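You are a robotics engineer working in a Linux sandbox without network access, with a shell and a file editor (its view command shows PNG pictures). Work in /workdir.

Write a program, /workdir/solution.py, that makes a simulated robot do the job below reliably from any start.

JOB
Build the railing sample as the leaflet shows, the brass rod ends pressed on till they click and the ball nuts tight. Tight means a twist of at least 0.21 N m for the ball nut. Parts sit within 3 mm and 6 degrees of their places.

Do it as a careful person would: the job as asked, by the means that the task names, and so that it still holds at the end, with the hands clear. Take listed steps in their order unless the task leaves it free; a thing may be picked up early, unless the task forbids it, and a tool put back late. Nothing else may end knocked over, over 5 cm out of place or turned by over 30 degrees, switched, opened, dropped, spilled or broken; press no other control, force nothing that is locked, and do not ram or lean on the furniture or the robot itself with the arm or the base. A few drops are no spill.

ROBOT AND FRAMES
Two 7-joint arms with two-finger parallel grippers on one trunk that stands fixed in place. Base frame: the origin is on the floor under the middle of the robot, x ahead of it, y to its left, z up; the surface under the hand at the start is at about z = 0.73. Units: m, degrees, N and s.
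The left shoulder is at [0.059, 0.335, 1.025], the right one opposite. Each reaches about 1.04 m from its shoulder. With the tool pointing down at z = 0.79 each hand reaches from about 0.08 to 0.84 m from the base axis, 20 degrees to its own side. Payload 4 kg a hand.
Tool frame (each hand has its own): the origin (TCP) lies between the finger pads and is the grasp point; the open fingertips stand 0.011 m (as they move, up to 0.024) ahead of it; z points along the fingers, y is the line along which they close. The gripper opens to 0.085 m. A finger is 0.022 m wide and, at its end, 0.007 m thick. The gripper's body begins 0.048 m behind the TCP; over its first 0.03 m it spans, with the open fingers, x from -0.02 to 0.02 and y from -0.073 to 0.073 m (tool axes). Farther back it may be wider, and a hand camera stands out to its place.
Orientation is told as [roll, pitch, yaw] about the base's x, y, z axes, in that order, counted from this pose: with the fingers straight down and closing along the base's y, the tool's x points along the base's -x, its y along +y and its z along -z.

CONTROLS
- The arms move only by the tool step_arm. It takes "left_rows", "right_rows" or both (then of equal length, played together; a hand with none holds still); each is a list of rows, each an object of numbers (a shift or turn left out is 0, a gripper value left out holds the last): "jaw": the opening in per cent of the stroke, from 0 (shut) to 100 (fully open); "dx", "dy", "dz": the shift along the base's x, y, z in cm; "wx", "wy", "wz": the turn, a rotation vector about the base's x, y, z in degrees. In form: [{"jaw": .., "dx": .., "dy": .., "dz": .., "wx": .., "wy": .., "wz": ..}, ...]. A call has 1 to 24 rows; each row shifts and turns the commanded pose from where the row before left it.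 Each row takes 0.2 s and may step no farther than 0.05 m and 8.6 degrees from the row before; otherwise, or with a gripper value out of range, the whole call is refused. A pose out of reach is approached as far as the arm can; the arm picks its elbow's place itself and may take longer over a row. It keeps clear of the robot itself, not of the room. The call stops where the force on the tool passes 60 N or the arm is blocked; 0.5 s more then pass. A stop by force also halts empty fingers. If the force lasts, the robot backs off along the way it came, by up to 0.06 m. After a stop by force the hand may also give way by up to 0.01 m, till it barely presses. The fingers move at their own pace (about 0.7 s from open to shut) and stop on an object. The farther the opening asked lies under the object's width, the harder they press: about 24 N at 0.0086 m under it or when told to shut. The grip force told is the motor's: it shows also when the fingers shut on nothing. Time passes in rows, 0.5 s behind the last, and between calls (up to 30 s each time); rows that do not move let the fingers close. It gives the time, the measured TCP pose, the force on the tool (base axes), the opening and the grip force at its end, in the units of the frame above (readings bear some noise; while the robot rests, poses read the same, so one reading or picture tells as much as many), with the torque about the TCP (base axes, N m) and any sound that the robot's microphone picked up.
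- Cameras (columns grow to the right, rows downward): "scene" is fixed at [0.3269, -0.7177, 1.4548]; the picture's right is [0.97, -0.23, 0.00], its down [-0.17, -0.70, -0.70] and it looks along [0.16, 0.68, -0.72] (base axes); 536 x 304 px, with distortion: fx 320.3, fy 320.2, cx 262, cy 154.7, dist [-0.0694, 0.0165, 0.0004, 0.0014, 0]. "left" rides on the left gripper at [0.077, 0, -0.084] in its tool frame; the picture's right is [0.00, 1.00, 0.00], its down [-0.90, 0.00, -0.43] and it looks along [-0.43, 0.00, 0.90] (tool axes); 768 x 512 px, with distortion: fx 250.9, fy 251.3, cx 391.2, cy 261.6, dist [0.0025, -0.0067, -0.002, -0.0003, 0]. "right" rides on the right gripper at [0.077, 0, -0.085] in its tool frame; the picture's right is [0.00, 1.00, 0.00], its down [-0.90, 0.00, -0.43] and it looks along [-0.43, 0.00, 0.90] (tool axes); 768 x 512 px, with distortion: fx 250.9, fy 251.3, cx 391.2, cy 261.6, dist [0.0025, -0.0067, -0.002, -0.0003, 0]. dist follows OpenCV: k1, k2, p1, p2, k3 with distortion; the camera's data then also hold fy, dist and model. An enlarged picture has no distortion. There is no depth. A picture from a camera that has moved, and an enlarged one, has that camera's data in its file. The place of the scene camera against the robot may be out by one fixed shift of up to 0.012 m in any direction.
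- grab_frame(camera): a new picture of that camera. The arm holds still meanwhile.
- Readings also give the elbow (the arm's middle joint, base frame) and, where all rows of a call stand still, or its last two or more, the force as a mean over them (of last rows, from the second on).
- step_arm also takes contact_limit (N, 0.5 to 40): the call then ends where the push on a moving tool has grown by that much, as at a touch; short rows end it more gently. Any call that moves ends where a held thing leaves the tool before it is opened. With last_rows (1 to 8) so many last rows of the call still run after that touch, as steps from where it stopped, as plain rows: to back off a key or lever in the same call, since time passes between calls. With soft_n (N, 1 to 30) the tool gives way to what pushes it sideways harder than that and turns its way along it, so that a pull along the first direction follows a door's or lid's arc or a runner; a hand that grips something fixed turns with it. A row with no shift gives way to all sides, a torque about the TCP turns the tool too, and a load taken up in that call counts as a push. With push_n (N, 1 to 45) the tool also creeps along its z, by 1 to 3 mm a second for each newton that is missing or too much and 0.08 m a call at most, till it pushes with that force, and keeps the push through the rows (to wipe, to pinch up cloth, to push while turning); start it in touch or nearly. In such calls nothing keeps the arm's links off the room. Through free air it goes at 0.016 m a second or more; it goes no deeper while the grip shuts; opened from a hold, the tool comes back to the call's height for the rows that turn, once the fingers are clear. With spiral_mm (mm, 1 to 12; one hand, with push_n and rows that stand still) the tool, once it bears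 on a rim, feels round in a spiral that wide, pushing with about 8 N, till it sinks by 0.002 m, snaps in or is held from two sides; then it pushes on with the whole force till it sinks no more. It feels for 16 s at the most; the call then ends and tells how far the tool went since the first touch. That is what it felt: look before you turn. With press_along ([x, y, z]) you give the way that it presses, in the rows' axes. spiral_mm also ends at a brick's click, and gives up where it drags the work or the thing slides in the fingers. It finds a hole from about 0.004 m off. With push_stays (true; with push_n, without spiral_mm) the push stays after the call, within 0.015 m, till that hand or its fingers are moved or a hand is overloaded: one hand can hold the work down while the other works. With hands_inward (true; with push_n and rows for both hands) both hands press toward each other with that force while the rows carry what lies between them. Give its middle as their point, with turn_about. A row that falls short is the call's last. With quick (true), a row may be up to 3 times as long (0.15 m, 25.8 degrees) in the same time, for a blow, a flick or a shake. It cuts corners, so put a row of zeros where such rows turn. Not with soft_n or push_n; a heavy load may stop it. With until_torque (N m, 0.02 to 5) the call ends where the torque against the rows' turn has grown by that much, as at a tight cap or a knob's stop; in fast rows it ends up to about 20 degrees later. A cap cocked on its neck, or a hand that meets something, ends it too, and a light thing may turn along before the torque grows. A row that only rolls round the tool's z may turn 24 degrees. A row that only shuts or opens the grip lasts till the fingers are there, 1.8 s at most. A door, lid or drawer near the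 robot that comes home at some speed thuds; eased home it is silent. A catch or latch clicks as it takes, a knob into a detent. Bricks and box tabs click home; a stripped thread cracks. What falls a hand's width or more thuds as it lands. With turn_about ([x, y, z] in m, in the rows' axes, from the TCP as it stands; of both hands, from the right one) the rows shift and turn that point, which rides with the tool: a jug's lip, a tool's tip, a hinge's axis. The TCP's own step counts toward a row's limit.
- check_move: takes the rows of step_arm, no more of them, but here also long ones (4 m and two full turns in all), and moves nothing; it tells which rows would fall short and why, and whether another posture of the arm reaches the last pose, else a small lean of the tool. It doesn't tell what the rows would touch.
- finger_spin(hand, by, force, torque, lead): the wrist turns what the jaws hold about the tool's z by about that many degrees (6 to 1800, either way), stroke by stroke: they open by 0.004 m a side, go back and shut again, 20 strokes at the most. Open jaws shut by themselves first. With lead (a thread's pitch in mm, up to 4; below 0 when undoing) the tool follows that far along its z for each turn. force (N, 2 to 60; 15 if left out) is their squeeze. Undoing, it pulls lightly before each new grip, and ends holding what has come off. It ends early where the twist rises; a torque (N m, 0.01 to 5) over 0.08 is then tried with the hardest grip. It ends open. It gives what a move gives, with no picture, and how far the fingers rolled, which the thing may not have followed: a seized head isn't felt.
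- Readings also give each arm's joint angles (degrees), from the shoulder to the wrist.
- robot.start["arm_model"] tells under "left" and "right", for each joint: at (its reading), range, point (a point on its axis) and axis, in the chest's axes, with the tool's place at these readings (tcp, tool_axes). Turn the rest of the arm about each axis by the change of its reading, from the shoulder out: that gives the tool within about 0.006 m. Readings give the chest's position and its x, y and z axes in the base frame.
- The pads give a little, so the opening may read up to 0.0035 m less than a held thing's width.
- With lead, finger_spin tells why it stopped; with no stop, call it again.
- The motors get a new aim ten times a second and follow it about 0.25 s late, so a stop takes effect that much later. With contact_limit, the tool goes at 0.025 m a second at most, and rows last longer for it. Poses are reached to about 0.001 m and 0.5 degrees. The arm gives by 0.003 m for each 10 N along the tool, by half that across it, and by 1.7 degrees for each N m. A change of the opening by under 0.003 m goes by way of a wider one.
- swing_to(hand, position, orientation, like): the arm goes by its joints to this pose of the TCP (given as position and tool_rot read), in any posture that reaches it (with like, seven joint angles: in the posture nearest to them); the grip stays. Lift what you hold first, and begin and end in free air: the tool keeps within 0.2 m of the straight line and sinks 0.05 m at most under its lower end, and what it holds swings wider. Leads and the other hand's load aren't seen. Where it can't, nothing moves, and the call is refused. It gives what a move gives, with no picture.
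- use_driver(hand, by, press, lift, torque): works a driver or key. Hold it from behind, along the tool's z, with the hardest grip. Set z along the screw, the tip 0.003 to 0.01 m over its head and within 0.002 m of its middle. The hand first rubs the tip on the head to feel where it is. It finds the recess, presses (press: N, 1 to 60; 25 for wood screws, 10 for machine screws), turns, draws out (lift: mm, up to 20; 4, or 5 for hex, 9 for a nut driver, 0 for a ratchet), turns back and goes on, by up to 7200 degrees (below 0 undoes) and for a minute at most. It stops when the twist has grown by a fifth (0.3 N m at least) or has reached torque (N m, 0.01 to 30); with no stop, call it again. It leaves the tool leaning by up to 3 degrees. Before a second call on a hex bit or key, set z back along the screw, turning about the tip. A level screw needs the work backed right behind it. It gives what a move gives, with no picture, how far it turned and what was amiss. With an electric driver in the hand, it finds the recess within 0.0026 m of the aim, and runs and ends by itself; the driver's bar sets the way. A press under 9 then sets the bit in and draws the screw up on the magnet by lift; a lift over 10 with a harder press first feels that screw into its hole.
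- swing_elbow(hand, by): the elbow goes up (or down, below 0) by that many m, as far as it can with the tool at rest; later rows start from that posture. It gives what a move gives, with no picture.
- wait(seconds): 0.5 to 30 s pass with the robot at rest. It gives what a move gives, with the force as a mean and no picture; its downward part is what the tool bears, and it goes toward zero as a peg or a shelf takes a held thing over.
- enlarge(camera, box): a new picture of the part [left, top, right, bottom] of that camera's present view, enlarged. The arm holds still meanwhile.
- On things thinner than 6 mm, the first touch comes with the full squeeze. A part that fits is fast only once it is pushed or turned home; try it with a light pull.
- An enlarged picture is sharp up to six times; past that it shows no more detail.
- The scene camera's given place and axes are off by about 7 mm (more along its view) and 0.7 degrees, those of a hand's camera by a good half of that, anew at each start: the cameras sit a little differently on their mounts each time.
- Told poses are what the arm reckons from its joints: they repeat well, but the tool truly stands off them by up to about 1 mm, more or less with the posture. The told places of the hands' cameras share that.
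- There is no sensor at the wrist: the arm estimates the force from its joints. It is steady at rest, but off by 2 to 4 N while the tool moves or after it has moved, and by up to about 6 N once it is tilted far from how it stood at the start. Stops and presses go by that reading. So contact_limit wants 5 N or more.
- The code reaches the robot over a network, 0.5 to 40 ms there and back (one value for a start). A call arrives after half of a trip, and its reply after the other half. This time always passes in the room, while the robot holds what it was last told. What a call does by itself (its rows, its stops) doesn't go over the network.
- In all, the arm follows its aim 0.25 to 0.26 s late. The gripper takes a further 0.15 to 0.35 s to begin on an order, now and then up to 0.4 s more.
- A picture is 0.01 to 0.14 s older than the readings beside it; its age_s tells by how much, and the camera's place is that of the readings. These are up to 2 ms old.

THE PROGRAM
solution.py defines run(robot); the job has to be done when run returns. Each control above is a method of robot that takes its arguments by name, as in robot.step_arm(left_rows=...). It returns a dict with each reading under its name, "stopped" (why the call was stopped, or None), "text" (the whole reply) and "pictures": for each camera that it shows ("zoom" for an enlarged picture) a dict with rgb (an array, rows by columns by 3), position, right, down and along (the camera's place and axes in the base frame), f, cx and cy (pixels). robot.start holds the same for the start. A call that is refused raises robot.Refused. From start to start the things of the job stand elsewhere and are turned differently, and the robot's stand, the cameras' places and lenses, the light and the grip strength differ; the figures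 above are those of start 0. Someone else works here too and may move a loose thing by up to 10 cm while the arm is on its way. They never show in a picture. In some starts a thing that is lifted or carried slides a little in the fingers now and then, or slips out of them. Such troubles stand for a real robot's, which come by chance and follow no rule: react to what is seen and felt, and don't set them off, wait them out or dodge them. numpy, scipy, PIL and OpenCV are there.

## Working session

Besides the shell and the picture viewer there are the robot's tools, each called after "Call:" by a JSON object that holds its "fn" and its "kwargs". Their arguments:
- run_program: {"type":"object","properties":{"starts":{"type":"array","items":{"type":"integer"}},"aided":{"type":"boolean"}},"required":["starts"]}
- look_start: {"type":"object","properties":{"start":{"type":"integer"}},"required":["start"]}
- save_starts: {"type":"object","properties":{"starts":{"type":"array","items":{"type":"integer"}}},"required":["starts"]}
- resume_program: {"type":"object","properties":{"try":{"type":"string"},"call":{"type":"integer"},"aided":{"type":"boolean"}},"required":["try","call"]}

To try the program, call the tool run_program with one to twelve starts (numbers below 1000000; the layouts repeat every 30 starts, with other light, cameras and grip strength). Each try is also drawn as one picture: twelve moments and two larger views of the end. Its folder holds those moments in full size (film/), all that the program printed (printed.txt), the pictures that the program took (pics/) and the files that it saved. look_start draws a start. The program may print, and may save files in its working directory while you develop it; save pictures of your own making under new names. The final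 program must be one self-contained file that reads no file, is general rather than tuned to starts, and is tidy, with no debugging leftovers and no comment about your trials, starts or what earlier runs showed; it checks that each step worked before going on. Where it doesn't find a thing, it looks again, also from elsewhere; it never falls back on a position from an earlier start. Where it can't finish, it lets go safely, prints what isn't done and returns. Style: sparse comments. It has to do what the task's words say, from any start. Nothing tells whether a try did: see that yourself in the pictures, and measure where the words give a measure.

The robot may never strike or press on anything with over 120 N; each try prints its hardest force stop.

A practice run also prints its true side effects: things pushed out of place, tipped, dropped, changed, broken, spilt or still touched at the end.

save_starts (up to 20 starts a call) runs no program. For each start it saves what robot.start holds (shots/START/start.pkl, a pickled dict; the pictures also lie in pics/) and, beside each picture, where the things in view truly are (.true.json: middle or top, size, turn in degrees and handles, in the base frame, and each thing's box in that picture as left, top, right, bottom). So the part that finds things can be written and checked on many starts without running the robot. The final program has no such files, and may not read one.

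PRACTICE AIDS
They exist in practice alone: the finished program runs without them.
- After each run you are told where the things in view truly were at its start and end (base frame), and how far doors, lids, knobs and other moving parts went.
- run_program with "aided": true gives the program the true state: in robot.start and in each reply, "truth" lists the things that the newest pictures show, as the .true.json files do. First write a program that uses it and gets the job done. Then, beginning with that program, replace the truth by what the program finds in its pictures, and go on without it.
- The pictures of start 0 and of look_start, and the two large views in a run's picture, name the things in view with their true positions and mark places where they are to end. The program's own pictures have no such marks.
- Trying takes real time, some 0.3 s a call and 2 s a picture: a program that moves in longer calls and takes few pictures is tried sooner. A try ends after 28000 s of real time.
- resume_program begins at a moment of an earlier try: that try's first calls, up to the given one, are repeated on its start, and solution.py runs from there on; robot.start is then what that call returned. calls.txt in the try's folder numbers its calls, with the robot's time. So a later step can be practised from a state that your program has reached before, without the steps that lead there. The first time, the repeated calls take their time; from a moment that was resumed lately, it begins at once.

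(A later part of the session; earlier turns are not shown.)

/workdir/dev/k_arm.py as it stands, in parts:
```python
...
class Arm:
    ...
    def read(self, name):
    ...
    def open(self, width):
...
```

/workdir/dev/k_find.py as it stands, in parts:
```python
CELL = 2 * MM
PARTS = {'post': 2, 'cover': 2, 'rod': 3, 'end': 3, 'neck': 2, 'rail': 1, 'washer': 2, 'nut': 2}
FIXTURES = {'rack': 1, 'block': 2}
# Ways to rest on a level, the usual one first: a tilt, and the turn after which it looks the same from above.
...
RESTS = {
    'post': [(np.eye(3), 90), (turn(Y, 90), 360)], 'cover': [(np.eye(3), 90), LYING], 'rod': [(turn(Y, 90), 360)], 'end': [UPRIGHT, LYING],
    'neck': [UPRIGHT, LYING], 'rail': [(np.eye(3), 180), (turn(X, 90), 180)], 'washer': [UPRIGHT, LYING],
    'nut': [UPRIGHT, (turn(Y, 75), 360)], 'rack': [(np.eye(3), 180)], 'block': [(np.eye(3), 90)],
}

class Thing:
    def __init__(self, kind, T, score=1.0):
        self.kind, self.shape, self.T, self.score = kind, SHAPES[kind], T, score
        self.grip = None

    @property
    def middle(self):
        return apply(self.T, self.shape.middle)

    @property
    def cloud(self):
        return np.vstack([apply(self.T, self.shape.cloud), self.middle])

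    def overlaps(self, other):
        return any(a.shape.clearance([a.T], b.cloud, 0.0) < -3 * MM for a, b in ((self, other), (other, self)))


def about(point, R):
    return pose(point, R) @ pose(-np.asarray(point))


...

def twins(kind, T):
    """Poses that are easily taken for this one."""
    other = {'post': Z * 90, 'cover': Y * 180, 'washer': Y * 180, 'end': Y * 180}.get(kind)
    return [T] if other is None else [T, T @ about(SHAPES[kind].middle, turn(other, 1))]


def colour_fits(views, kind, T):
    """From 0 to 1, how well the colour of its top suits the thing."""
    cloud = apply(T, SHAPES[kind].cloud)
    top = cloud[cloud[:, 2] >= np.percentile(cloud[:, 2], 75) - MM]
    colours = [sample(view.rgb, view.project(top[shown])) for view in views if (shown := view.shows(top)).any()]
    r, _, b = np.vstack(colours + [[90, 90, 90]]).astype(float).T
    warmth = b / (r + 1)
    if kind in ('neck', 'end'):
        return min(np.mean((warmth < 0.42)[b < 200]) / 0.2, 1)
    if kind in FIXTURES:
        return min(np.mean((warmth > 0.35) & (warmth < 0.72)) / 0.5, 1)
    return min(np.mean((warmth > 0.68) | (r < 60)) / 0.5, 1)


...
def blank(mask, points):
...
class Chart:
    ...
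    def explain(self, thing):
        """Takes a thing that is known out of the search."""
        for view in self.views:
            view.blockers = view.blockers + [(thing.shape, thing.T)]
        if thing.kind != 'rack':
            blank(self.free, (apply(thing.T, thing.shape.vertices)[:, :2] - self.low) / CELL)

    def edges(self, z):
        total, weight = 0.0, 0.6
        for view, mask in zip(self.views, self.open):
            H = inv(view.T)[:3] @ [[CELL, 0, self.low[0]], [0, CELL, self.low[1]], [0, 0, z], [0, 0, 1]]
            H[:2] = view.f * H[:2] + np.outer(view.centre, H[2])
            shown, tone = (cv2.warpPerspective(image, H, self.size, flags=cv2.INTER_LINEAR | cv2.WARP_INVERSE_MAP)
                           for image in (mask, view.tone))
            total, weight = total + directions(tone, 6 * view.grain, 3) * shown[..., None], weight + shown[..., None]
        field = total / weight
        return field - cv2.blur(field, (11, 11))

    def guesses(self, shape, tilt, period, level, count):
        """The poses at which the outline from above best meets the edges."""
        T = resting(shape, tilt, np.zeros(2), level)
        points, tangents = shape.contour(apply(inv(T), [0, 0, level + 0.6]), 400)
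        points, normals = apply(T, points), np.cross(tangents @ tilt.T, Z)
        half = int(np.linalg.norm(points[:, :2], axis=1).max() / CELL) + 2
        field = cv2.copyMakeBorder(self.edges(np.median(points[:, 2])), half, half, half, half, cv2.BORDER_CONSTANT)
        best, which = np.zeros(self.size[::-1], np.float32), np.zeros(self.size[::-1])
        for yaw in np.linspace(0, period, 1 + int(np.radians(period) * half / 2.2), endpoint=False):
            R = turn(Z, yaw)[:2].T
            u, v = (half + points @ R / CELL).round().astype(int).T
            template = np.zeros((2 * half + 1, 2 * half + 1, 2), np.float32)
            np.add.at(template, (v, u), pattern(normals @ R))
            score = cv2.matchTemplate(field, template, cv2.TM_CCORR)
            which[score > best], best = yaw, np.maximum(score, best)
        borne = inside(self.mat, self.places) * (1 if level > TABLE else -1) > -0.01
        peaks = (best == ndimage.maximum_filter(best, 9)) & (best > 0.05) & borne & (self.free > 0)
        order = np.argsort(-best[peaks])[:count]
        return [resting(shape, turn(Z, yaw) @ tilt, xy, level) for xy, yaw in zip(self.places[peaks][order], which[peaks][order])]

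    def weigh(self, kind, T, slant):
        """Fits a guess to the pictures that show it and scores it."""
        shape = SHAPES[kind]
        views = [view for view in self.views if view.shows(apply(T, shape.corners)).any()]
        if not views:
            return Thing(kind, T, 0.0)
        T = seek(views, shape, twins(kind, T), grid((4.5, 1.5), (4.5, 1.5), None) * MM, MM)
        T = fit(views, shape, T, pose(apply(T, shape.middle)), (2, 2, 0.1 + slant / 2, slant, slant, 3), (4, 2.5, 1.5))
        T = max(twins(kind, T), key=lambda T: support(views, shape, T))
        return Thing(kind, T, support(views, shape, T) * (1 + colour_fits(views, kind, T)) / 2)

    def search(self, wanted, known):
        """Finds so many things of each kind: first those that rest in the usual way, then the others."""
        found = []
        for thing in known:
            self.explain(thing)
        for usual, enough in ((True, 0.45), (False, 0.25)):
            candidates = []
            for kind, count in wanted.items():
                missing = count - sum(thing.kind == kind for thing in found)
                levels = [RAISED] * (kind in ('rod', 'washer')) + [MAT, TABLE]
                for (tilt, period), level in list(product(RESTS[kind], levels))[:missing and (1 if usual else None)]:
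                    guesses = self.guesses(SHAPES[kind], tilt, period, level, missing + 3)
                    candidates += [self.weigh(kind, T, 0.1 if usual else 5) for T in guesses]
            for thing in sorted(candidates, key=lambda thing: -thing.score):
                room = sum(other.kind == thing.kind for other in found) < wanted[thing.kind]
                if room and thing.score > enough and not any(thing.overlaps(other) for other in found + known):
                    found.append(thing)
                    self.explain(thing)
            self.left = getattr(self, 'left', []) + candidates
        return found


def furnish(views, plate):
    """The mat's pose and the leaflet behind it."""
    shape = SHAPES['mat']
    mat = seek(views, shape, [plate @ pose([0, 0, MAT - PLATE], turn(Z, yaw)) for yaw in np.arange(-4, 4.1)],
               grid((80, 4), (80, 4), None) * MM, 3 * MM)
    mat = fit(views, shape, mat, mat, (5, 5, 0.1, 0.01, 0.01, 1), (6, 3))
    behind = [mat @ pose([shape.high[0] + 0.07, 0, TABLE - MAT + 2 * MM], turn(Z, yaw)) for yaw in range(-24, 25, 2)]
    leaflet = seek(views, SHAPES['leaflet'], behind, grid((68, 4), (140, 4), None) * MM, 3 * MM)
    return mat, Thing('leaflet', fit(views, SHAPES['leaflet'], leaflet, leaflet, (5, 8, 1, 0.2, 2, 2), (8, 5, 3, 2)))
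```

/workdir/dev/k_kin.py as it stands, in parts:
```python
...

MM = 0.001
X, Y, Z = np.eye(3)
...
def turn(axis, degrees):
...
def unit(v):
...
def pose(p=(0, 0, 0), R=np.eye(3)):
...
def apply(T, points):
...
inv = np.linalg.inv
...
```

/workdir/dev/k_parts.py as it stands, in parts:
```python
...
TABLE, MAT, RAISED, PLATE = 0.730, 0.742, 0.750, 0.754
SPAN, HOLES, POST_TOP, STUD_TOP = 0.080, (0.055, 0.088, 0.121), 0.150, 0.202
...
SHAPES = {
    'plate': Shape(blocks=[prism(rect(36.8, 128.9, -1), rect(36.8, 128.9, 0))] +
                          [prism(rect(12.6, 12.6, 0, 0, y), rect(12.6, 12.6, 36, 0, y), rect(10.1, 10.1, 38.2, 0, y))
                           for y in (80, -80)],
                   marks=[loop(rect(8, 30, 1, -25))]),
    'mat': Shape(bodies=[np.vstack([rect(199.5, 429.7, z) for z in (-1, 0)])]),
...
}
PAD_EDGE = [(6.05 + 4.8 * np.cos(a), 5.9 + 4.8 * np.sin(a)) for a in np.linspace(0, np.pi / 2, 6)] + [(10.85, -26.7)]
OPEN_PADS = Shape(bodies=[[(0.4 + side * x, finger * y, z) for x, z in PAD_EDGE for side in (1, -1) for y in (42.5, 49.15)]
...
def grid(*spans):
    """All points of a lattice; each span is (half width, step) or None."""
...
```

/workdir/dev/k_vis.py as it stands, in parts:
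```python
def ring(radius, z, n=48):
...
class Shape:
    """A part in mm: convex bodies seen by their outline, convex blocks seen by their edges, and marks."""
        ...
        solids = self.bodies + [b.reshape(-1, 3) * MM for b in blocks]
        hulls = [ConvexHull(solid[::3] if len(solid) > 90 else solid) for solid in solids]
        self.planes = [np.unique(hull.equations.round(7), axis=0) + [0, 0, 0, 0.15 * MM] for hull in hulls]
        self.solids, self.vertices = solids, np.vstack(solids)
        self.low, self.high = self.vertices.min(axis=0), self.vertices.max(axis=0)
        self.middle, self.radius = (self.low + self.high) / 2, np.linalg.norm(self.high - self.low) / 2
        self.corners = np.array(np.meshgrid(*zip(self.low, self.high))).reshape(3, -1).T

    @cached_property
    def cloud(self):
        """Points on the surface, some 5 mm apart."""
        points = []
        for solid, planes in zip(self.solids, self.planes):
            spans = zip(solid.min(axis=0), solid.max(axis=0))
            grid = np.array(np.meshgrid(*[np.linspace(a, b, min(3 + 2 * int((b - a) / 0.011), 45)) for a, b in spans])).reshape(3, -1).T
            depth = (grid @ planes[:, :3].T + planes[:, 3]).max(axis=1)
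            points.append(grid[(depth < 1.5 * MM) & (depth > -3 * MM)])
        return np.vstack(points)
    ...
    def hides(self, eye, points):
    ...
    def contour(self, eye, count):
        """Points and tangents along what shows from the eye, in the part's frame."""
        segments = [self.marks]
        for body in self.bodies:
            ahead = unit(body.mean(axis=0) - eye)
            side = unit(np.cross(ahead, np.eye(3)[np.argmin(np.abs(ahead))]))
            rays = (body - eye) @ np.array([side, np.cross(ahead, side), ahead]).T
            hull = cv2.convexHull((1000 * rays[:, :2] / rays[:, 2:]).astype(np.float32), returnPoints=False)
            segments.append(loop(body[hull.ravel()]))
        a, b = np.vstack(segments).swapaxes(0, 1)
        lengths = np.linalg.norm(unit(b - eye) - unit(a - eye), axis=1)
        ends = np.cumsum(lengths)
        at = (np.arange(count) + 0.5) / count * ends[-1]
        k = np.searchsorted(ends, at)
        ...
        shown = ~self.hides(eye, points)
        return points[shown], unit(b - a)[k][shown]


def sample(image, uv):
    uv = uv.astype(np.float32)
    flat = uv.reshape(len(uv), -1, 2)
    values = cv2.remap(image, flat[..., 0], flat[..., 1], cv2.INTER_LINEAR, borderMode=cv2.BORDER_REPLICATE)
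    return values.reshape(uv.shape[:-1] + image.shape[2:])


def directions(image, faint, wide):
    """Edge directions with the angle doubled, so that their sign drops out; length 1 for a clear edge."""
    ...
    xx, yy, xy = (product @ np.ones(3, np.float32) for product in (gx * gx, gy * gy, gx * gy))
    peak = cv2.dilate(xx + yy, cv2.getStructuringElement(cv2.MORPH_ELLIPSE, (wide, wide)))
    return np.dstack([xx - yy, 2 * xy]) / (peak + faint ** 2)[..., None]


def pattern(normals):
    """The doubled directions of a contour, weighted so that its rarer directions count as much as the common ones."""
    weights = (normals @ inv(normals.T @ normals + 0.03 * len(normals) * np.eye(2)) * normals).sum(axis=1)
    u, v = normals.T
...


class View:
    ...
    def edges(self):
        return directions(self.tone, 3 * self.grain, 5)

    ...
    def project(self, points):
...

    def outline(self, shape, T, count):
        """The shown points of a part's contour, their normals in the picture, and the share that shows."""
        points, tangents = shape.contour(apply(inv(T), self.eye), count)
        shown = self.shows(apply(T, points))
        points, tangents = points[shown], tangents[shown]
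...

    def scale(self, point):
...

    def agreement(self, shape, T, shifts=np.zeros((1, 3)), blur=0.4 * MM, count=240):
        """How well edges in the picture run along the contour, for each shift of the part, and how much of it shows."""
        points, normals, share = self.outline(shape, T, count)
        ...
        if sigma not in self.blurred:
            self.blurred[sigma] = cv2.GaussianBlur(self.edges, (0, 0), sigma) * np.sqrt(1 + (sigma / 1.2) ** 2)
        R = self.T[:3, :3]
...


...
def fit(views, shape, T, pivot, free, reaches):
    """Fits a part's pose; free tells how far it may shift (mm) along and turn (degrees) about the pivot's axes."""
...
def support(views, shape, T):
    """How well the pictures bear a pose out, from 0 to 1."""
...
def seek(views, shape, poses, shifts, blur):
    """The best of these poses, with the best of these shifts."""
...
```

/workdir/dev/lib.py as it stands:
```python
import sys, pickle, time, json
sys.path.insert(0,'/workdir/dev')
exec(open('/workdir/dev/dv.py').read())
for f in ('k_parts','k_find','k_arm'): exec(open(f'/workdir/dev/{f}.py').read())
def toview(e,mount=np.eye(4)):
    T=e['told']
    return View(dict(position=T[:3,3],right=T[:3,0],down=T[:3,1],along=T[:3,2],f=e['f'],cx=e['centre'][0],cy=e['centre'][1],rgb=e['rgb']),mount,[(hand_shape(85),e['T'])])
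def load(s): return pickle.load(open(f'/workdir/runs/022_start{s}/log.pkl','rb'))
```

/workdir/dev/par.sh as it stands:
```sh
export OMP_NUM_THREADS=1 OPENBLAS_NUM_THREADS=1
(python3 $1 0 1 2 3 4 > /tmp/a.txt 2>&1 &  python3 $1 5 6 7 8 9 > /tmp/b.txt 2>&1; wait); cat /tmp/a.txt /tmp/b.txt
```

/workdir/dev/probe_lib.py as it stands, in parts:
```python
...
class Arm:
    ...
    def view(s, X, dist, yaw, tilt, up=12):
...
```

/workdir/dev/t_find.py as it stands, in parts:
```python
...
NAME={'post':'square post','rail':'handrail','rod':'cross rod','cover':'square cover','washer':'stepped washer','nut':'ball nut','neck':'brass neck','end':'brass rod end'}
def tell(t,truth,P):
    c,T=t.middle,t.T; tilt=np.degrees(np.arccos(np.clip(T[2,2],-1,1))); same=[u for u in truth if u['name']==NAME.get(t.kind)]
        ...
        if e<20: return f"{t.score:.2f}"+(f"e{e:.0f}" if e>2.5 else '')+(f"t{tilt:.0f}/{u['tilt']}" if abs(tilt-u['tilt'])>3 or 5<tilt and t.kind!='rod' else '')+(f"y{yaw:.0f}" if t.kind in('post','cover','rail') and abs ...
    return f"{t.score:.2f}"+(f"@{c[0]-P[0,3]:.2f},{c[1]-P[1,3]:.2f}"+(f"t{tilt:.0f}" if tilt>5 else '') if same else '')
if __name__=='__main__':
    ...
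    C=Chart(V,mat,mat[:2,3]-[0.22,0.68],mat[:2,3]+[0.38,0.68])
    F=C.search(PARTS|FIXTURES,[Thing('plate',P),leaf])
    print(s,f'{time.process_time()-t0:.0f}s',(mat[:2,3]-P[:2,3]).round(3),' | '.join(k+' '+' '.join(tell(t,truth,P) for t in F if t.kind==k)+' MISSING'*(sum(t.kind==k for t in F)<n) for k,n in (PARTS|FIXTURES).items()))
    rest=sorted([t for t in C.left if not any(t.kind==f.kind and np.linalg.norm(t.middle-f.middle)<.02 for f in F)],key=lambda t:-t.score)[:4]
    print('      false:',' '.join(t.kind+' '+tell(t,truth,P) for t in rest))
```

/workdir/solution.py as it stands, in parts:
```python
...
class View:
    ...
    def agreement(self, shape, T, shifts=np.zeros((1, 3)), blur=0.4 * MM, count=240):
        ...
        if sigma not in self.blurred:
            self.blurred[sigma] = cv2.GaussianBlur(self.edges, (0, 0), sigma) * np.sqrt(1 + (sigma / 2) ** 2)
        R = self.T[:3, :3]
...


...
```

View /workdir/pics/m.png

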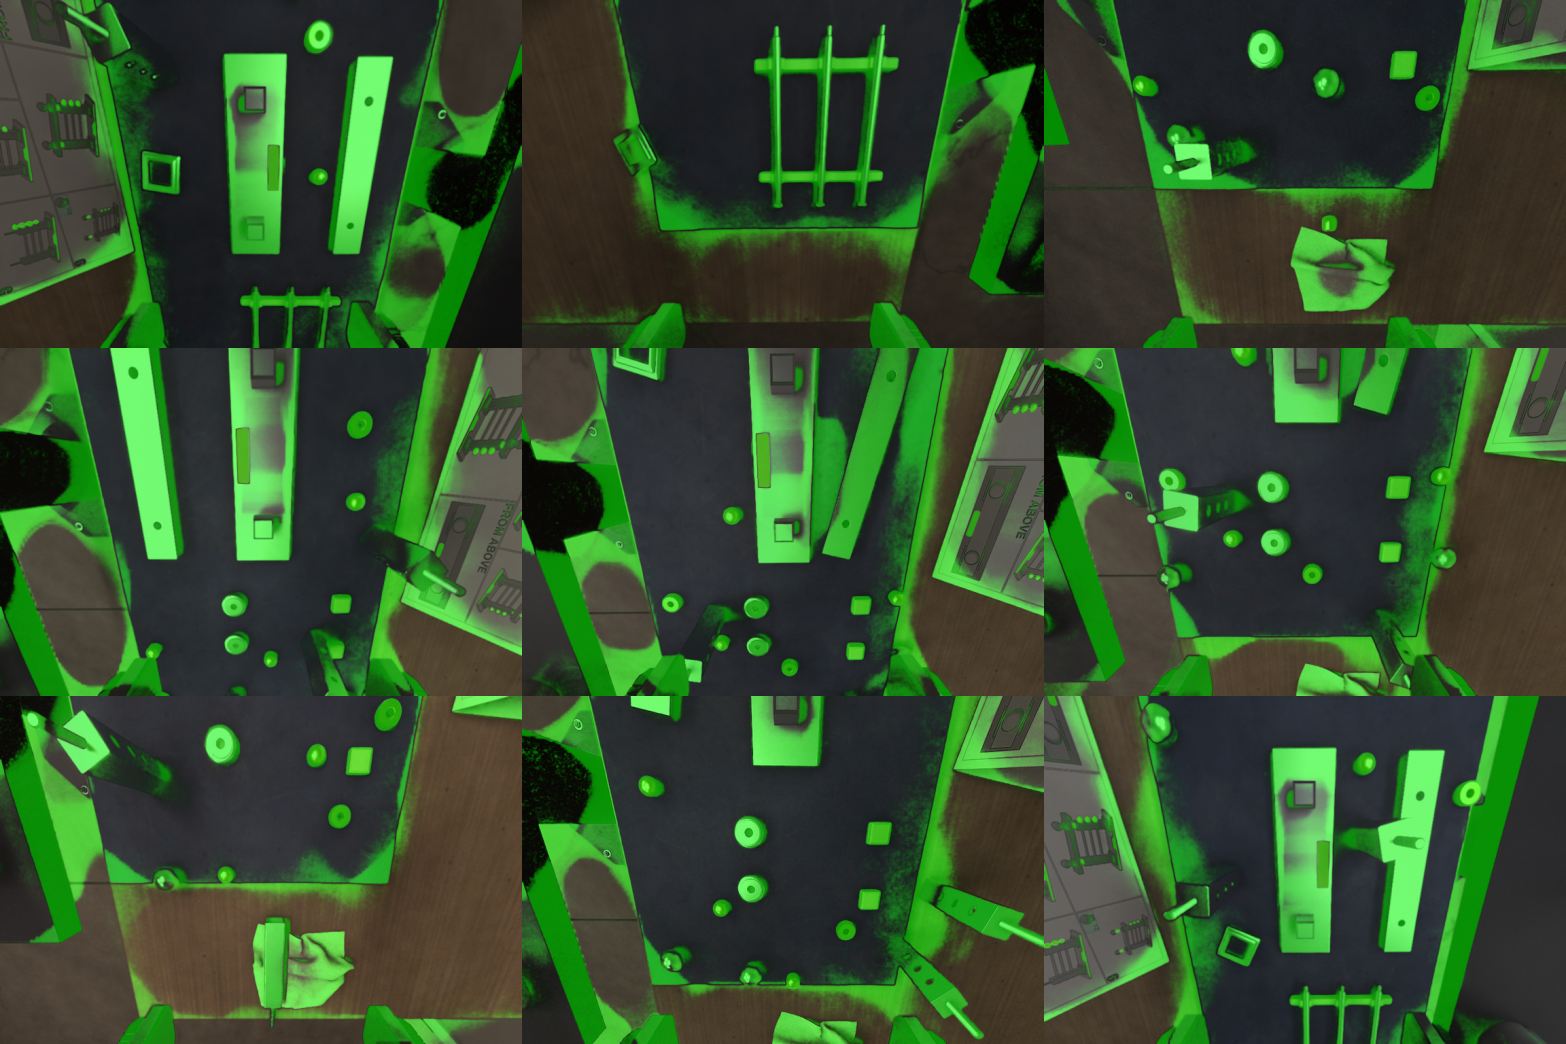

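```bash
cd /workdir; python3 - <<'E'
s=open('dev/k_vis.py').read()
i,j=s.index("    @cached_property\n    def salience"),s.index("    @cached_property\n    def grain")
s=s[:i]+s[j:]
s=s.replace('''    peak = cv2.dilate(xx + yy, cv2.getStructuringElement(cv2.MORPH_ELLIPSE, (wide, wide)))
    return np.dstack([xx - yy, 2 * xy]) / (peak + faint ** 2)[..., None]''','''    return np.dstack([xx - yy, 2 * xy]) / (xx + yy + faint ** 2)[..., None]''').replace('def directions(image, faint, wide):','def directions(image, faint):').replace('directions(self.tone, 3 * self.grain, 5)','directions(self.tone, 4 * self.grain)').replace('np.sqrt(1 + (sigma / 1.2) ** 2)','np.sqrt(1 + (sigma / 2) ** 2)')
s=s.replace('''        return points[shown], unit(b - a)[k][shown]
''','''        return points[shown], unit(b - a)[k][shown]

    def halo(self, eye, count, gap):
        """Points and tangents along a line that runs round the silhouette at this gap."""
        points, tangents = self.contour(eye, count)
        across = unit(np.cross(tangents, points - eye))
        points, tangents, across = np.r_[points, points], np.r_[tangents, tangents], np.r_[across, -across]
        outside = ~np.any([self.hides(eye, 3 * (points + d * across) - 2 * eye) for d in (0.5 * MM, 1.5 * gap)], axis=0)
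        return (points + gap * across)[outside], tangents[outside]
''')
s=s.replace('''    def outline(self, shape, T, count):''','''    def outline(self, shape, T, count, gap=0.0):''').replace('''        points, tangents = shape.contour(apply(inv(T), self.eye), count)
''','''        eye = apply(inv(T), self.eye)
        points, tangents = shape.halo(eye, count, gap) if gap else shape.contour(eye, count)
''')
s=s.replace('''def pattern(normals):''','''def pattern(normals):''').replace("0.03 * len(normals)","LEV * len(normals)")
s=s.replace('''    def agreement(''','''    def clutter(self, shape, T):
        """How much of the ground just outside the silhouette has strong edges along it."""
        points, normals, _ = self.outline(shape, T, 120, GAP / self.scale(apply(T, shape.middle)))
        if len(points) < 8:
            return 0.0
        edges = sample(self.edges, self.project(apply(T, points)))
        return float((edges * np.linalg.norm(edges, axis=1, keepdims=True) ** POW * pattern(normals)).sum())

    def agreement(''')
s=s.replace("MM = 0.001","MM = 0.001")
s="\nimport os\nLEV,GAP,POW,HW=[float(x) for x in os.environ.get('PAR','0.15 4 4 0.6').split()]\n"+s
open('dev/k_vis.py','w').write(s)
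s=open('dev/k_find.py').read()
s=s.replace("directions(tone, 6 * view.grain, 3)","directions(tone, 10 * view.grain)").replace("""        field = total / weight
        return field - cv2.blur(field, (11, 11))
""","""        return total / weight
""")
i,j=s.index("        points, tangents = shape.contour(apply(inv(T), [0, 0"),s.index("            score = cv2.matchTemplate")
s=s[:i]+'''        eye = apply(inv(T), [0, 0, level + 0.6])
        lines = [(apply(T, points), np.cross(tangents @ tilt.T, Z), weight)
                 for (points, tangents), weight in ((shape.contour(eye, 400), 1), (shape.halo(eye, 400, 3 * CELL), -0.7))]
        half = int(np.linalg.norm(lines[1][0][:, :2], axis=1).max() / CELL) + 2
        field = cv2.copyMakeBorder(self.edges(np.median(lines[0][0][:, 2])), half, half, half, half, cv2.BORDER_CONSTANT)
        best, which = np.zeros(self.size[::-1], np.float32), np.zeros(self.size[::-1])
        for yaw in np.linspace(0, period, 1 + int(np.radians(period) * (half - 3) / 2.2), endpoint=False):
            R, template = turn(Z, yaw)[:2].T, np.zeros((2 * half + 1, 2 * half + 1, 2), np.float32)
            for points, normals, weight in lines:
                u, v = (half + points @ R / CELL).round().astype(int).T
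                np.add.at(template, (v, u), weight * pattern(normals @ R))
'''+s[j:]
s=s.replace("""        return Thing(kind, T, support(views, shape, T) * (1 + colour_fits(views, kind, T)) / 2)""","""        clutter = np.mean([view.clutter(shape, T) for view in views])
        t= Thing(kind, T, (support(views, shape, T) - HW * max(clutter, 0)) * (1 + colour_fits(views, kind, T)) / 2); t.cl=clutter
        return t""")
s=s.replace("((True, 0.45), (False, 0.25))","((True, 0.42), (False, 0.25))")
open('dev/k_find.py','w').write(s)
E
sh dev/par.sh dev/t_find.py
```

```text
0 40s [-0.016 -0.001] post 0.55 MISSING | cover 0.63 0.72e3t174/0 | rod 0.54 0.53 0.51 | end 0.68 0.56 0.53@-0.07,-0.11 | neck 0.73 0.58 | rail 0.71 | washer 0.59@-0.14,-0.39 0.57t180/0 | nut 0.58 0.53 | rack 0.46 | block 0.80 0.79
      false: end 0.63@-0.15,-0.39 washer 0.56t180/0 neck 0.55@-0.14,-0.23 rod 0.52@-0.12,0.08t90
1 45s [-0.015  0.   ] post 0.76 0.68 | cover 0.59t3/0 0.32@-0.08,0.32t178 | rod 0.54@-0.15,0.02t90 0.49 0.48 | end 0.80 0.73@-0.19,-0.22 0.70t4/0 | neck 0.80 0.76 | rail 0.76 | washer 0.56 0.53 | nut 0.65 0.54 | rack 0.45 | block 0.79 0.77
      false: rod 0.53@-0.14,-0.03t90 neck 0.51@0.16,-0.23 washer 0.51@0.08,-0.08 washer 0.49@0.13,0.04
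2 63s [-0.016 -0.   ] post 0.47 0.51 | cover 0.56e3 0.65t170/0 | rod 0.60@-0.12,0.03t90 0.44 0.41e3 | end 0.77 0.72@-0.18,-0.28 0.71 | neck 0.72 0.70 | rail 0.75 | washer 0.62t180/0 0.59@-0.18,-0.39 | nut 0.67 0.55 | rack 0.39 | block 0.77 0.39
      false: neck 0.55@0.01,-0.30 rod 0.54@-0.12,-0.03t90 washer 0.53t180/0 cover 0.51@-0.06,0.25t96
3 52s [-0.014  0.   ] post 0.65 0.52@0.02,-0.53t90 | cover 0.64t180/0 0.63t4/0 | rod 0.60@-0.16,0.21t90 0.48 0.42@-0.11,0.32t91 | end 0.76 0.66 0.59@-0.10,-0.07t180 | neck 0.76 0.74 | rail 0.63 | washer 0.55 0.51 | nut 0.65 0.63 | rack 0.46 | block 0.76 0.75
      false: cover 0.62@-0.05,0.25t97 neck 0.58@-0.10,-0.07 neck 0.53@0.07,-0.28 rod 0.52@-0.16,0.16t90
4 27s [-0.014 -0.001] post 0.70 0.67 | cover 0.62t180/0 0.58t180/0 | rod 0.57@-0.11,0.06t90 0.47 0.46 | end 0.72 0.59@-0.16,-0.15 0.63e8t173/0 | neck 0.75 0.71 | rail 0.75 | washer 0.63 0.58t180/0 | nut 0.51 0.26@-0.05,-0.06 | rack 0.45 | block 0.78 0.78
      false: neck 0.62@0.05,-0.24 end 0.57@-0.20,-0.21t180 rod 0.56@-0.09,0.02t90 washer 0.53@0.08,-0.08
5 38s [-0.015 -0.   ] post 0.55 0.58 | cover 0.65 0.49e13 | rod 0.55@-0.09,0.06t90 0.48 0.46 | end 0.70 0.69 0.64@-0.16,-0.15t180 | neck 0.75 0.73 | rail 0.77 | washer 0.62t180/0 0.58t180/0 | nut 0.59 0.51 | rack 0.44 | block 0.78 0.76
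      false: washer 0.56@0.15,-0.04 rod 0.55@-0.10,0.01t90 nut 0.48@-0.04,-0.20 neck 0.47@0.02,-0.42
6 30s [-0.015 -0.   ] post 0.63 0.56 | cover 0.65 0.70t170/0 | rod 0.59@-0.09,-0.08t90 0.45 0.44 | end 0.72e3 0.71@0.01,-0.42 0.48 | neck 0.76 0.75 | rail 0.86 | washer 0.67t180/0 0.55 | nut 0.68 0.46 | rack 0.46 | block 0.79 0.79
      false: washer 0.59@0.09,-0.03 rod 0.56@-0.09,-0.03t90 end 0.55@0.12,-0.39 washer 0.54@0.12,-0.39
7 41s [-0.014  0.   ] post 0.65 0.59 | cover 0.71 0.67 | rod 0.49e3 0.44e3 0.50@0.04,0.03t89 | end 0.73 0.67@-0.10,-0.26 0.57e5t180/0 | neck 0.73 0.59 | rail 0.76 | washer 0.63t180/0 0.56t180/0 | nut 0.49 0.36t5/0 | rack 0.45 | block 0.80 0.79
      false: end 0.58@-0.17,-0.19t180 neck 0.54@-0.07,-0.06 washer 0.49@0.01,-0.32 end 0.48@0.01,-0.32
8 25s [-0.015 -0.   ] post 0.64 0.50 | cover 0.65t180/0 0.32@-0.11,-0.09t91 | rod 0.53@-0.12,0.03t90 0.47 0.46 | end 0.72 0.71@-0.13,-0.40 0.66 | neck 0.74 0.74 | rail 0.78 | washer 0.64t180/0 0.58t180/0 | nut 0.60 0.52 | rack 0.42 | block 0.81 0.79
      false: end 0.69@-0.15,-0.18t180 rod 0.56@-0.12,-0.02t90 nut 0.49@-0.04,-0.20 washer 0.48@0.11,0.06
9 60s [-0.016 -0.   ] post 0.64 0.41 | cover 0.61t180/0 0.50@0.00,0.25t88 | rod 0.57@-0.12,0.03t90 0.45 0.38@-0.11,0.32t90 | end 0.73 0.57e4t180/0 MISSING | neck 0.70 0.68 | rail 0.79 | washer 0.57 0.56 | nut 0.48 0.46 | rack 0.49 | block 0.71 0.70
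      false: end 0.59@-0.07,-0.15t180 rod 0.54@-0.12,-0.03t90 cover 0.50@-0.06,0.25t96 washer 0.50@-0.08,-0.15
```

```bash
cd /workdir; python3 - <<'E'
s=open('dev/k_find.py').read()
i,j=s.index("    def overlaps(self"),s.index("def about(")
s=s[:i].rstrip()+"\n\n\n"+s[j:]
s=s.replace("""        if thing.kind != 'rack':
            blank(self.free, (apply(thing.T, thing.shape.vertices)[:, :2] - self.low) / CELL)
""","""        for solid in thing.shape.solids:
            footprint = apply(thing.T, solid)[:, None, :2] + ring(4 * MM, 0, 8)[:, :2]
            blank(self.free, (footprint.reshape(-1, 2) - self.low) / CELL)

    def vacant(self, thing):
        u, v = np.clip((thing.middle[:2] - self.low) / CELL, 0, np.array(self.size) - 1).astype(int)
        return self.free[v, u]
""")
s=s.replace("        return total / weight\n","        return total / weight * self.free[..., None]\n")
i,j=s.index("    def search(self"),s.index("def furnish")
s=s[:i]+'''    def search(self, wanted, known):
        """Finds so many things of each kind: first the plain ones, then the faint ones and those that rest oddly."""
        found = []
        for thing in known:
            self.explain(thing)
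        for ways, enough in ((1, 0.62), (1, 0.44), (None, 0.4), (None, 0.27)):
            candidates = []
            for kind, count in wanted.items():
                missing = count - sum(thing.kind == kind for thing in found)
                levels = [RAISED] * (kind in ('rod', 'washer')) + [MAT, TABLE]
                for (tilt, period), level in list(product(RESTS[kind], levels))[:ways] if missing else ():
                    guesses = self.guesses(SHAPES[kind], tilt, period, level, missing + 4)
                    candidates += [self.weigh(kind, T, 0.1 if ways else 5) for T in guesses]
            for thing in sorted(candidates, key=lambda thing: -thing.score):
                if thing.score > enough and self.vacant(thing) and sum(other.kind == thing.kind for other in found) < wanted[thing.kind]:
                    found.append(thing)
                    self.explain(thing)
                elif self.vacant(thing): self.left = getattr(self, 'left', []) + [thing]
        return found


'''+s[j:]
s=s.replace("""        T = max(twins(kind, T), key=lambda T: support(views, shape, T))
""","""        if kind == 'post':
            T = max(twins(kind, T), key=lambda T: support(views, shape, T))
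""").replace("seek(views, shape, twins(kind, T), grid","seek(views, shape, [T], grid")
open('dev/k_find.py','w').write(s)
s=open('dev/t_find.py').read()
s=s.replace("if not any(t.kind==f.kind and np.linalg.norm(t.middle-f.middle)<.02 for f in F)","if C.vacant(t)").replace("[:4]","[:3]")
open('dev/t_find.py','w').write(s)
E
sh dev/par.sh dev/t_find.py
```

```text
0 63s [-0.016 -0.001] post 0.55 MISSING | cover 0.63 0.63 | rod 0.54 0.53 0.51 | end 0.68 0.56 0.53@-0.07,-0.11 | neck 0.73 0.58 | rail 0.71 | washer 0.51 0.50 | nut 0.58 0.53 | rack 0.43 | block 0.80 0.79
      false: rack 0.41 rack 0.39 rack 0.38
1 44s [-0.015  0.   ] post 0.75 0.68 | cover 0.59 0.59t4/0 | rod 0.49 0.49 0.48 | end 0.80 0.73@-0.19,-0.22 0.64 | neck 0.80 0.76 | rail 0.76 | washer 0.56 0.53 | nut 0.65 0.54 | rack 0.42 | block 0.79 0.77
      false: rod 0.46@-0.15,0.03t90 rack 0.41 rack 0.40
2 65s [-0.016 -0.   ] post 0.52 0.47 | cover 0.56e3 0.54 | rod 0.43e3 0.41e3 0.40e3 | end 0.77 0.72@-0.18,-0.28 0.71 | neck 0.72 0.70 | rail 0.75 | washer 0.57 0.52 | nut 0.67 0.55 | rack 0.39 | block 0.77 0.63
      false: rack 0.36 rack 0.36 rack 0.35
3 74s [-0.014  0.   ] post 0.65 0.54@0.02,-0.53t90 | cover 0.62 0.58 | rod 0.55 0.48 0.42e4 | end 0.76 0.66 0.58@-0.10,-0.07 | neck 0.76 0.74 | rail 0.63 | washer 0.55 0.51 | nut 0.65 0.63 | rack 0.48 | block 0.76 0.75
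      false: rack 0.40 post 0.40@0.05,-0.58t92 rack 0.39
4 89s [-0.014 -0.001] post 0.70 0.66 | cover 0.62 0.57 | rod 0.47 0.46 0.38e10 | end 0.72 0.61 0.59@-0.16,-0.15 | neck 0.75 0.71 | rail 0.75 | washer 0.63 0.54 | nut 0.51 MISSING | rack 0.43 | block 0.78 0.78
      false: rack 0.37 rack 0.37 rack 0.37
5 98s [-0.015 -0.   ] post 0.55y2 0.57 | cover 0.65 0.59 | rod 0.48 0.46 0.41@-0.02,0.35t90 | end 0.70 0.69 0.61@-0.16,-0.15 | neck 0.75 0.73 | rail 0.77 | washer 0.57 0.52 | nut 0.59 0.51 | rack 0.40 | block 0.78 0.76
      false: rack 0.40 rod 0.39 rod 0.39
6 52s [-0.015 -0.   ] post 0.63 0.56 | cover 0.65 0.64 | rod 0.47 0.45 0.43 | end 0.72e3 0.71@0.01,-0.42 0.70 | neck 0.76 0.75 | rail 0.86 | washer 0.59 0.55 | nut 0.68 0.45 | rack 0.46 | block 0.79 0.79
      false: rack 0.37 rack 0.35 rod 0.35@-0.21,-0.06t91
7 77s [-0.014  0.   ] post 0.65 0.59 | cover 0.71 0.67 | rod 0.49e3 0.45e12 0.47e11 | end 0.73 0.67@-0.10,-0.26 0.57e5 | neck 0.73 0.60 | rail 0.76 | washer 0.56 0.49 | nut 0.49 0.36t5/0 | rack 0.45 | block 0.80 0.79
      false: rack 0.35 rack 0.35 cover 0.30@-0.02,0.24
8 56s [-0.015 -0.   ] post 0.64 0.50 | cover 0.63 0.57t4/0 | rod 0.47 0.46 0.46 | end 0.72 0.71@-0.13,-0.40 0.66 | neck 0.74 0.74 | rail 0.78 | washer 0.60 0.57 | nut 0.60 0.52 | rack 0.39 | block 0.81 0.79
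      false: rack 0.39 rack 0.38 rack 0.38
9 92s [-0.016 -0.   ] post 0.64 0.41 | cover 0.57 0.50@0.00,0.25t88 | rod 0.48 0.45 0.37@-0.22,0.39t91 | end 0.73 0.55e4 0.49@0.04,-0.48t96 | neck 0.70 0.68 | rail 0.79 | washer 0.57 0.56 | nut 0.48 0.45 | rack 0.49 | block 0.71 0.70
      false: cover 0.41e10t3/16y-2 rack 0.38 rack 0.38
```

```bash
cd /workdir; python3 - <<'E'
s=open('dev/k_parts.py').read()
s=s.replace("PAD_EDGE =","""SLOTS = [pose([x, 0.1, 0.017], turn(X, 90)) for x in (-0.06, 0, 0.06)]
SHAPES['full rack'] = Shape(bodies=[body / MM for body in SHAPES['rack'].bodies] +
                                   [apply(slot, body) / MM for slot in SLOTS for body in SHAPES['rod'].bodies])
PAD_EDGE =""")
open('dev/k_parts.py','w').write(s)
s=open('dev/k_find.py').read()
i,j=s.index("FIXTURES ="),s.index("class Thing")
s=s[:i]+'''# Ways to rest on a level, the usual one first: a tilt about y, and the turn after which it looks the same from above.
RESTS = {'post': [(0, 90), (90, 180)], 'cover': [(0, 90)], 'rod': [(90, 360)], 'end': [(0, 0), (90, 180)],
         'neck': [(0, 0), (90, 180)], 'rail': [(0, 180)], 'washer': [(0, 0)], 'nut': [(0, 0), (76, 360)],
         'full rack': [(0, 360)], 'block': [(0, 90)]}


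'''+s[j:]
s=s.replace("if kind in FIXTURES:","if kind == 'block':")
s=s.replace("self.guesses(SHAPES[kind], tilt, period","self.guesses(SHAPES[kind], turn(Y, tilt), period")
s=s.replace("(90, 180)], 'cover'","(90, 360)], 'cover'")
i,j=s.index("    other = {'post'"),s.index("def colour_fits")
s=s[:i]+'''    if kind == 'post':
        ends = [T] if T[2, 2] > 0.7 else [T, T @ about([0, 0, POST_TOP / 2], turn(Y, 180))]
        return [U @ pose(R=turn(Z, angle)) for U in ends for angle in (0, 90)]
    return [T, T @ about(SHAPES[kind].middle, turn(Y, 180))] if kind in ('cover', 'washer', 'end') else [T]


'''+s[j:]
i,j=s.index("        lines = [(apply"),s.index("            which[score > best]")
s=s[:i]+'''        lines = [(apply(T, points), np.cross(tangents @ tilt.T, Z), weight)
                 for (points, tangents), weight in ((shape.contour(eye, 400), 1), (shape.halo(eye, 400, 3 * CELL), -0.7))]
        half = int(np.linalg.norm(lines[1][0][:, :2], axis=1).max() / CELL) + 2
        heights = lines[0][0][:, 2]
        tiers = np.unique([np.median(heights), np.median(heights) if np.ptp(heights) < 0.04 else heights.max()])
        field = np.pad(np.dstack([self.edges(z) for z in tiers]), ((half, half), (half, half), (0, 0)))
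        best, which = np.zeros(self.size[::-1], np.float32), np.zeros(self.size[::-1])
        for yaw in np.linspace(0, period, 1 + int(np.radians(period) * (half - 3) / 2.2), endpoint=False):
            R, template = turn(Z, yaw)[:2].T, np.zeros((2 * half + 1, 2 * half + 1, len(tiers), 2), np.float32)
            for points, normals, weight in lines:
                u, v = (half + points @ R / CELL).round().astype(int).T
                np.add.at(template, (v, u, np.abs(points[:, 2:] - tiers).argmin(axis=1)), weight * pattern(normals @ R))
            score = cv2.matchTemplate(field, template.reshape(2 * half + 1, 2 * half + 1, -1), cv2.TM_CCORR)
'''+s[j:]
s=s.replace("(None, 0.27)","(None, 0.2)")
open('dev/k_find.py','w').write(s)
s=open('dev/t_find.py').read()
s=s.replace("PARTS|FIXTURES","WANT").replace("def tell","WANT={k:n for k,n in PARTS.items() if k!='rod'}|{'full rack':1,'block':2}\ndef tell").replace("if same else '')","if same or 'rack' in t.kind else '')+(f'y{np.degrees(np.arctan2(T[1,0],T[0,0])):.0f}' if 'rack' in t.kind else '')").replace("{c[0]-P[0,3]:.2f},{c[1]-P[1,3]:.2f}","{c[0]-P[0,3]:.3f},{c[1]-P[1,3]:.3f}")
open('dev/t_find.py','w').write(s)
E
sh dev/par.sh dev/t_find.py
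```

```text
0 54s [-0.016 -0.001] post 0.55 0.24@-0.237,-0.306t90 | cover 0.63 0.63 | end 0.68 0.56 0.53@-0.070,-0.115 | neck 0.73 0.58 | rail 0.71 | washer 0.51 0.50 | nut 0.58 0.53 | full rack 0.63@-0.062,0.288y0 | block 0.80 0.79
      false: post 0.22@-0.236,0.206t93 post 0.22@-0.236,0.206t93 cover 0.19@-0.187,-0.049
1 33s [-0.015  0.   ] post 0.75 0.68 | cover 0.59 0.59t4/0 | end 0.80 0.73@-0.191,-0.217 0.64 | neck 0.80 0.76 | rail 0.76 | washer 0.56 0.53 | nut 0.65 0.54 | full rack 0.59@-0.062,0.288y0 | block 0.79 0.77
      false: cover 0.28@-0.085,0.240 cover 0.28@-0.085,0.240 cover 0.25@-0.085,0.331
2 60s [-0.016 -0.   ] post 0.52 0.39e3y7 | cover 0.56e3 0.54 | end 0.77 0.72@-0.183,-0.285 0.71 | neck 0.72 0.70 | rail 0.75 | washer 0.57 0.52 | nut 0.67 0.55 | full rack 0.51@-0.062,0.282y-180 | block 0.77 0.63
      false: block 0.28 block 0.27 block 0.25
3 44s [-0.014  0.   ] post 0.65 0.60t90/91 | cover 0.62 0.58 | end 0.76 0.66 0.58@-0.103,-0.068 | neck 0.76 0.74 | rail 0.63 | washer 0.55 0.51 | nut 0.65 0.63 | full rack 0.57@-0.061,0.282y180 | block 0.76 0.75
      false: post 0.40@0.054,-0.585t92 post 0.38@0.055,-0.532t91 cover 0.23@-0.137,0.240
4 34s [-0.014 -0.001] post 0.70 0.66 | cover 0.62 0.57 | end 0.72 0.61 0.59@-0.157,-0.155 | neck 0.75 0.71 | rail 0.75 | washer 0.63 0.54 | nut 0.51 0.23@0.060,-0.529t78 | full rack 0.53@-0.062,0.282y-180 | block 0.78 0.78
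      false: cover 0.29@-0.084,0.240 cover 0.26@-0.084,0.330 post 0.22@-0.152,-0.022
5 65s [-0.015 -0.   ] post 0.57 0.26@-0.216,-0.206 | cover 0.65 0.59 | end 0.70 0.69 0.61@-0.158,-0.149 | neck 0.75 0.73 | rail 0.77 | washer 0.57 0.52 | nut 0.59 0.51 | full rack 0.46@-0.059,0.282y-180 | block 0.78 0.76
      false: cover 0.27@-0.022,0.241 cover 0.27@-0.022,0.241 cover 0.24@-0.022,0.248
6 30s [-0.015 -0.   ] post 0.63 0.56 | cover 0.65 0.64 | end 0.72e3 0.71@0.014,-0.424 0.70 | neck 0.76 0.75 | rail 0.86 | washer 0.59 0.55 | nut 0.68 0.45 | full rack 0.47@-0.059,0.282y-180 | block 0.79 0.79
      false: cover 0.28@-0.022,0.241 cover 0.22@-0.101,0.241 cover 0.20@-0.041,0.241
7 41s [-0.014  0.   ] post 0.65 0.59 | cover 0.71 0.67 | end 0.73 0.67@-0.104,-0.265 0.57e5 | neck 0.73 0.60 | rail 0.76 | washer 0.56 0.49 | nut 0.49 0.36t5/0 | full rack 0.57@-0.059,0.288y-0 | block 0.80 0.79
      false: cover 0.30@-0.022,0.240 cover 0.24@-0.084,0.240 nut 0.24@0.112,-0.592t6
8 32s [-0.015 -0.   ] post 0.64 0.50 | cover 0.63 0.57t4/0 | end 0.72 0.71@-0.126,-0.404 0.66 | neck 0.74 0.74 | rail 0.78 | washer 0.60 0.57 | nut 0.60 0.52 | full rack 0.54@-0.060,0.288y0 | block 0.81 0.79
      false: cover 0.26@-0.023,0.240 cover 0.24@0.052,-0.528 cover 0.23@-0.085,0.240
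9 45s [-0.016 -0.   ] post 0.64 0.41 | cover 0.57 0.41e10t3/16y-2 | end 0.73 0.55e4 0.49@0.041,-0.483t96 | neck 0.70 0.68 | rail 0.79 | washer 0.57 0.56 | nut 0.48 0.45 | full rack 0.54@-0.061,0.282y180 | block 0.71 0.70
      false: post 0.33@-0.223,0.157 post 0.24@-0.222,0.157 post 0.24@-0.222,0.157
```

```bash
cd /workdir; python3 - <<'E'
s=open('dev/k_find.py').read()
i,j=s.index("        eye = apply(inv(T), [0, 0, level"),s.index("            which[score > best]")
s=s[:i]+'''        points, tangents = shape.contour(apply(inv(T), [0, 0, level + 0.6]), 400)
        points, normals = apply(T, points), np.cross(tangents @ tilt.T, Z)
        half = int(np.linalg.norm(points[:, :2], axis=1).max() / CELL) + 2
        field = np.pad(self.edges(np.median(points[:, 2])), ((half, half), (half, half), (0, 0)))
        best, which = np.zeros(self.size[::-1], np.float32), np.zeros(self.size[::-1])
        for yaw in np.linspace(0, period, 1 + int(np.radians(period) * half / 2.2), endpoint=False):
            R, template = turn(Z, yaw)[:2].T, np.zeros((2 * half + 1, 2 * half + 1, 2), np.float32)
            u, v = (half + points @ R / CELL).round().astype(int).T
            np.add.at(template, (v, u), pattern(normals @ R))
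            score = cv2.matchTemplate(field, template, cv2.TM_CCORR)
'''+s[j:]
s=s.replace("        return total / weight * self.free[..., None]\n","        field = total / weight * self.free[..., None]\n        return field - cv2.blur(field, (11, 11))\n")
i,j=s.index("    if kind == 'post':\n        ends"),s.index("def colour_fits")
s=s[:i]+'''    if kind == 'post':
        ends = [T] if T[2, 2] > 0.7 else [T, T @ about([0, 0, POST_TOP / 2], turn(Y, 180))]
        return [U @ pose(R=turn(Z, angle)) for U in ends for angle in (0, 90)]
    if kind == 'full rack':
        return [T, T @ pose(R=turn(Z, 180))]
    flips = kind == 'rod' or close and kind in ('cover', 'washer', 'end')
    return [T, T @ about(SHAPES[kind].middle, turn(Y, 180))] if flips else [T]


'''+s[j:]
s=s.replace("def twins(kind, T):","def twins(kind, T, close=False):")
i,j=s.index("        T = seek(views, shape, [T], grid((4.5"),s.index("    def search")
s=s[:i]+'''        T = seek(views, shape, [T], grid((4.5, 1.5), (4.5, 1.5), None) * MM, MM)
        things = []
        for T in twins(kind, T):
            T = fit(views, shape, T, pose(apply(T, shape.middle)), (2, 2, 0.1 + slant / 2, slant, slant, 3), (4, 2.5, 1.5))
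            clutter = max(np.mean([view.clutter(shape, T) for view in views]), 0)
            things.append(Thing(kind, T, (support(views, shape, T) - HW * clutter) * (1 + colour_fits(views, kind, T)) / 2))
        return max(things, key=lambda thing: thing.score)

'''+s[j:]
s=s.replace("'full rack': [(0, 360)]","'full rack': [(0, 180)]").replace("(90, 360)], 'cover'","(90, 180)], 'cover'")
open('dev/k_find.py','w').write(s)
E
sh dev/par.sh dev/t_find.py
```

```text
0 42s [-0.016 -0.001] post 0.55y-2 0.39 | cover 0.63 0.63 | end 0.68 0.56 0.53@-0.070,-0.115 | neck 0.73 0.58 | rail 0.71 | washer 0.51 0.49 | nut 0.58 0.53 | full rack 0.63@-0.062,0.288y0 | block 0.80 0.79
      false: cover 0.29@-0.023,0.370 post 0.26@-0.184,0.003t87 post 0.26@-0.184,0.003t87
1 25s [-0.015  0.   ] post 0.76 0.68 | cover 0.59 0.59 | end 0.80 0.73@-0.191,-0.217 0.61 | neck 0.80 0.76 | rail 0.76 | washer 0.56 0.53 | nut 0.65 0.54 | full rack 0.59@-0.062,0.288y0 | block 0.79 0.77
      false: cover 0.28@-0.085,0.240 cover 0.28@-0.085,0.240 cover 0.25@-0.085,0.331
2 27s [-0.016 -0.   ] post 0.51 0.48 | cover 0.56e3 0.54 | end 0.77 0.72@-0.183,-0.285 0.71 | neck 0.72 0.70 | rail 0.75 | washer 0.57 0.52 | nut 0.67 0.55 | full rack 0.52@-0.062,0.288y0 | block 0.77 0.62
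      false: block 0.27 cover 0.26@-0.085,0.239 block 0.25
3 36s [-0.014  0.   ] post 0.66 0.59t90/91 | cover 0.62 0.58 | end 0.76 0.66 0.60@-0.106,-0.069 | neck 0.76 0.74 | rail 0.63 | washer 0.55 0.51 | nut 0.65 0.63 | full rack 0.60@-0.061,0.288y-0 | block 0.76 0.75
      false: post 0.33@0.054,-0.593t89 cover 0.23@-0.137,0.240 post 0.20@-0.149,0.330t88
4 34s [-0.014 -0.001] post 0.70 0.67 | cover 0.62 0.57 | end 0.72 0.61 0.59@-0.157,-0.155 | neck 0.75 0.71 | rail 0.75 | washer 0.63 0.54 | nut 0.51 0.35e7t76/77 | full rack 0.57@-0.060,0.288y-0 | block 0.78 0.78
      false: nut 0.34@-0.237,-0.422t79 nut 0.34@-0.237,-0.422t79 cover 0.29@-0.084,0.240
5 36s [-0.015 -0.   ] post 0.55 0.58 | cover 0.65 0.58 | end 0.70 0.69 0.61@-0.158,-0.149 | neck 0.75 0.73 | rail 0.77 | washer 0.57 0.52 | nut 0.59 0.51 | full rack 0.52@-0.059,0.288y0 | block 0.78 0.76
      false: cover 0.27@-0.022,0.241 cover 0.27@-0.022,0.241 cover 0.24@-0.022,0.370
6 24s [-0.015 -0.   ] post 0.63 0.55 | cover 0.65 0.64 | end 0.72e3 0.71@0.014,-0.424 0.69 | neck 0.76 0.75 | rail 0.86 | washer 0.59 0.55 | nut 0.68 0.45 | full rack 0.57@-0.061,0.288y0 | block 0.79 0.79
      false: post 0.31@-0.018,0.264 cover 0.20@-0.087,0.239 washer 0.20@0.013,0.212
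7 35s [-0.014  0.   ] post 0.65 0.58 | cover 0.71 0.67 | end 0.73 0.57e5 0.54@-0.101,-0.265 | neck 0.73 0.60 | rail 0.76 | washer 0.56 0.49 | nut 0.49 0.36t5/0 | full rack 0.57@-0.059,0.288y-0 | block 0.80 0.79
      false: nut 0.27@-0.225,-0.187t9 nut 0.27@-0.225,-0.187t9 cover 0.26@-0.022,0.330
8 25s [-0.015 -0.   ] post 0.64 0.50 | cover 0.63 0.56 | end 0.72 0.71@-0.126,-0.404 0.66 | neck 0.74 0.74 | rail 0.78 | washer 0.60 0.57 | nut 0.61 0.52 | full rack 0.54@-0.060,0.288y0 | block 0.81 0.79
      false: cover 0.23@-0.023,0.329 cover 0.23@-0.023,0.329 cover 0.23@-0.085,0.240
9 42s [-0.016 -0.   ] post 0.64 0.41 | cover 0.57 0.41e10t3/16y-2 | end 0.73 0.55e4 0.51@0.038,-0.484t8 | neck 0.70 0.68 | rail 0.79 | washer 0.57 0.56 | nut 0.48 0.45 | full rack 0.57@-0.061,0.288y0 | block 0.71 0.70
      false: cover 0.28@-0.084,0.241 cover 0.23@-0.025,0.240 post 0.22@-0.220,0.043t90
```

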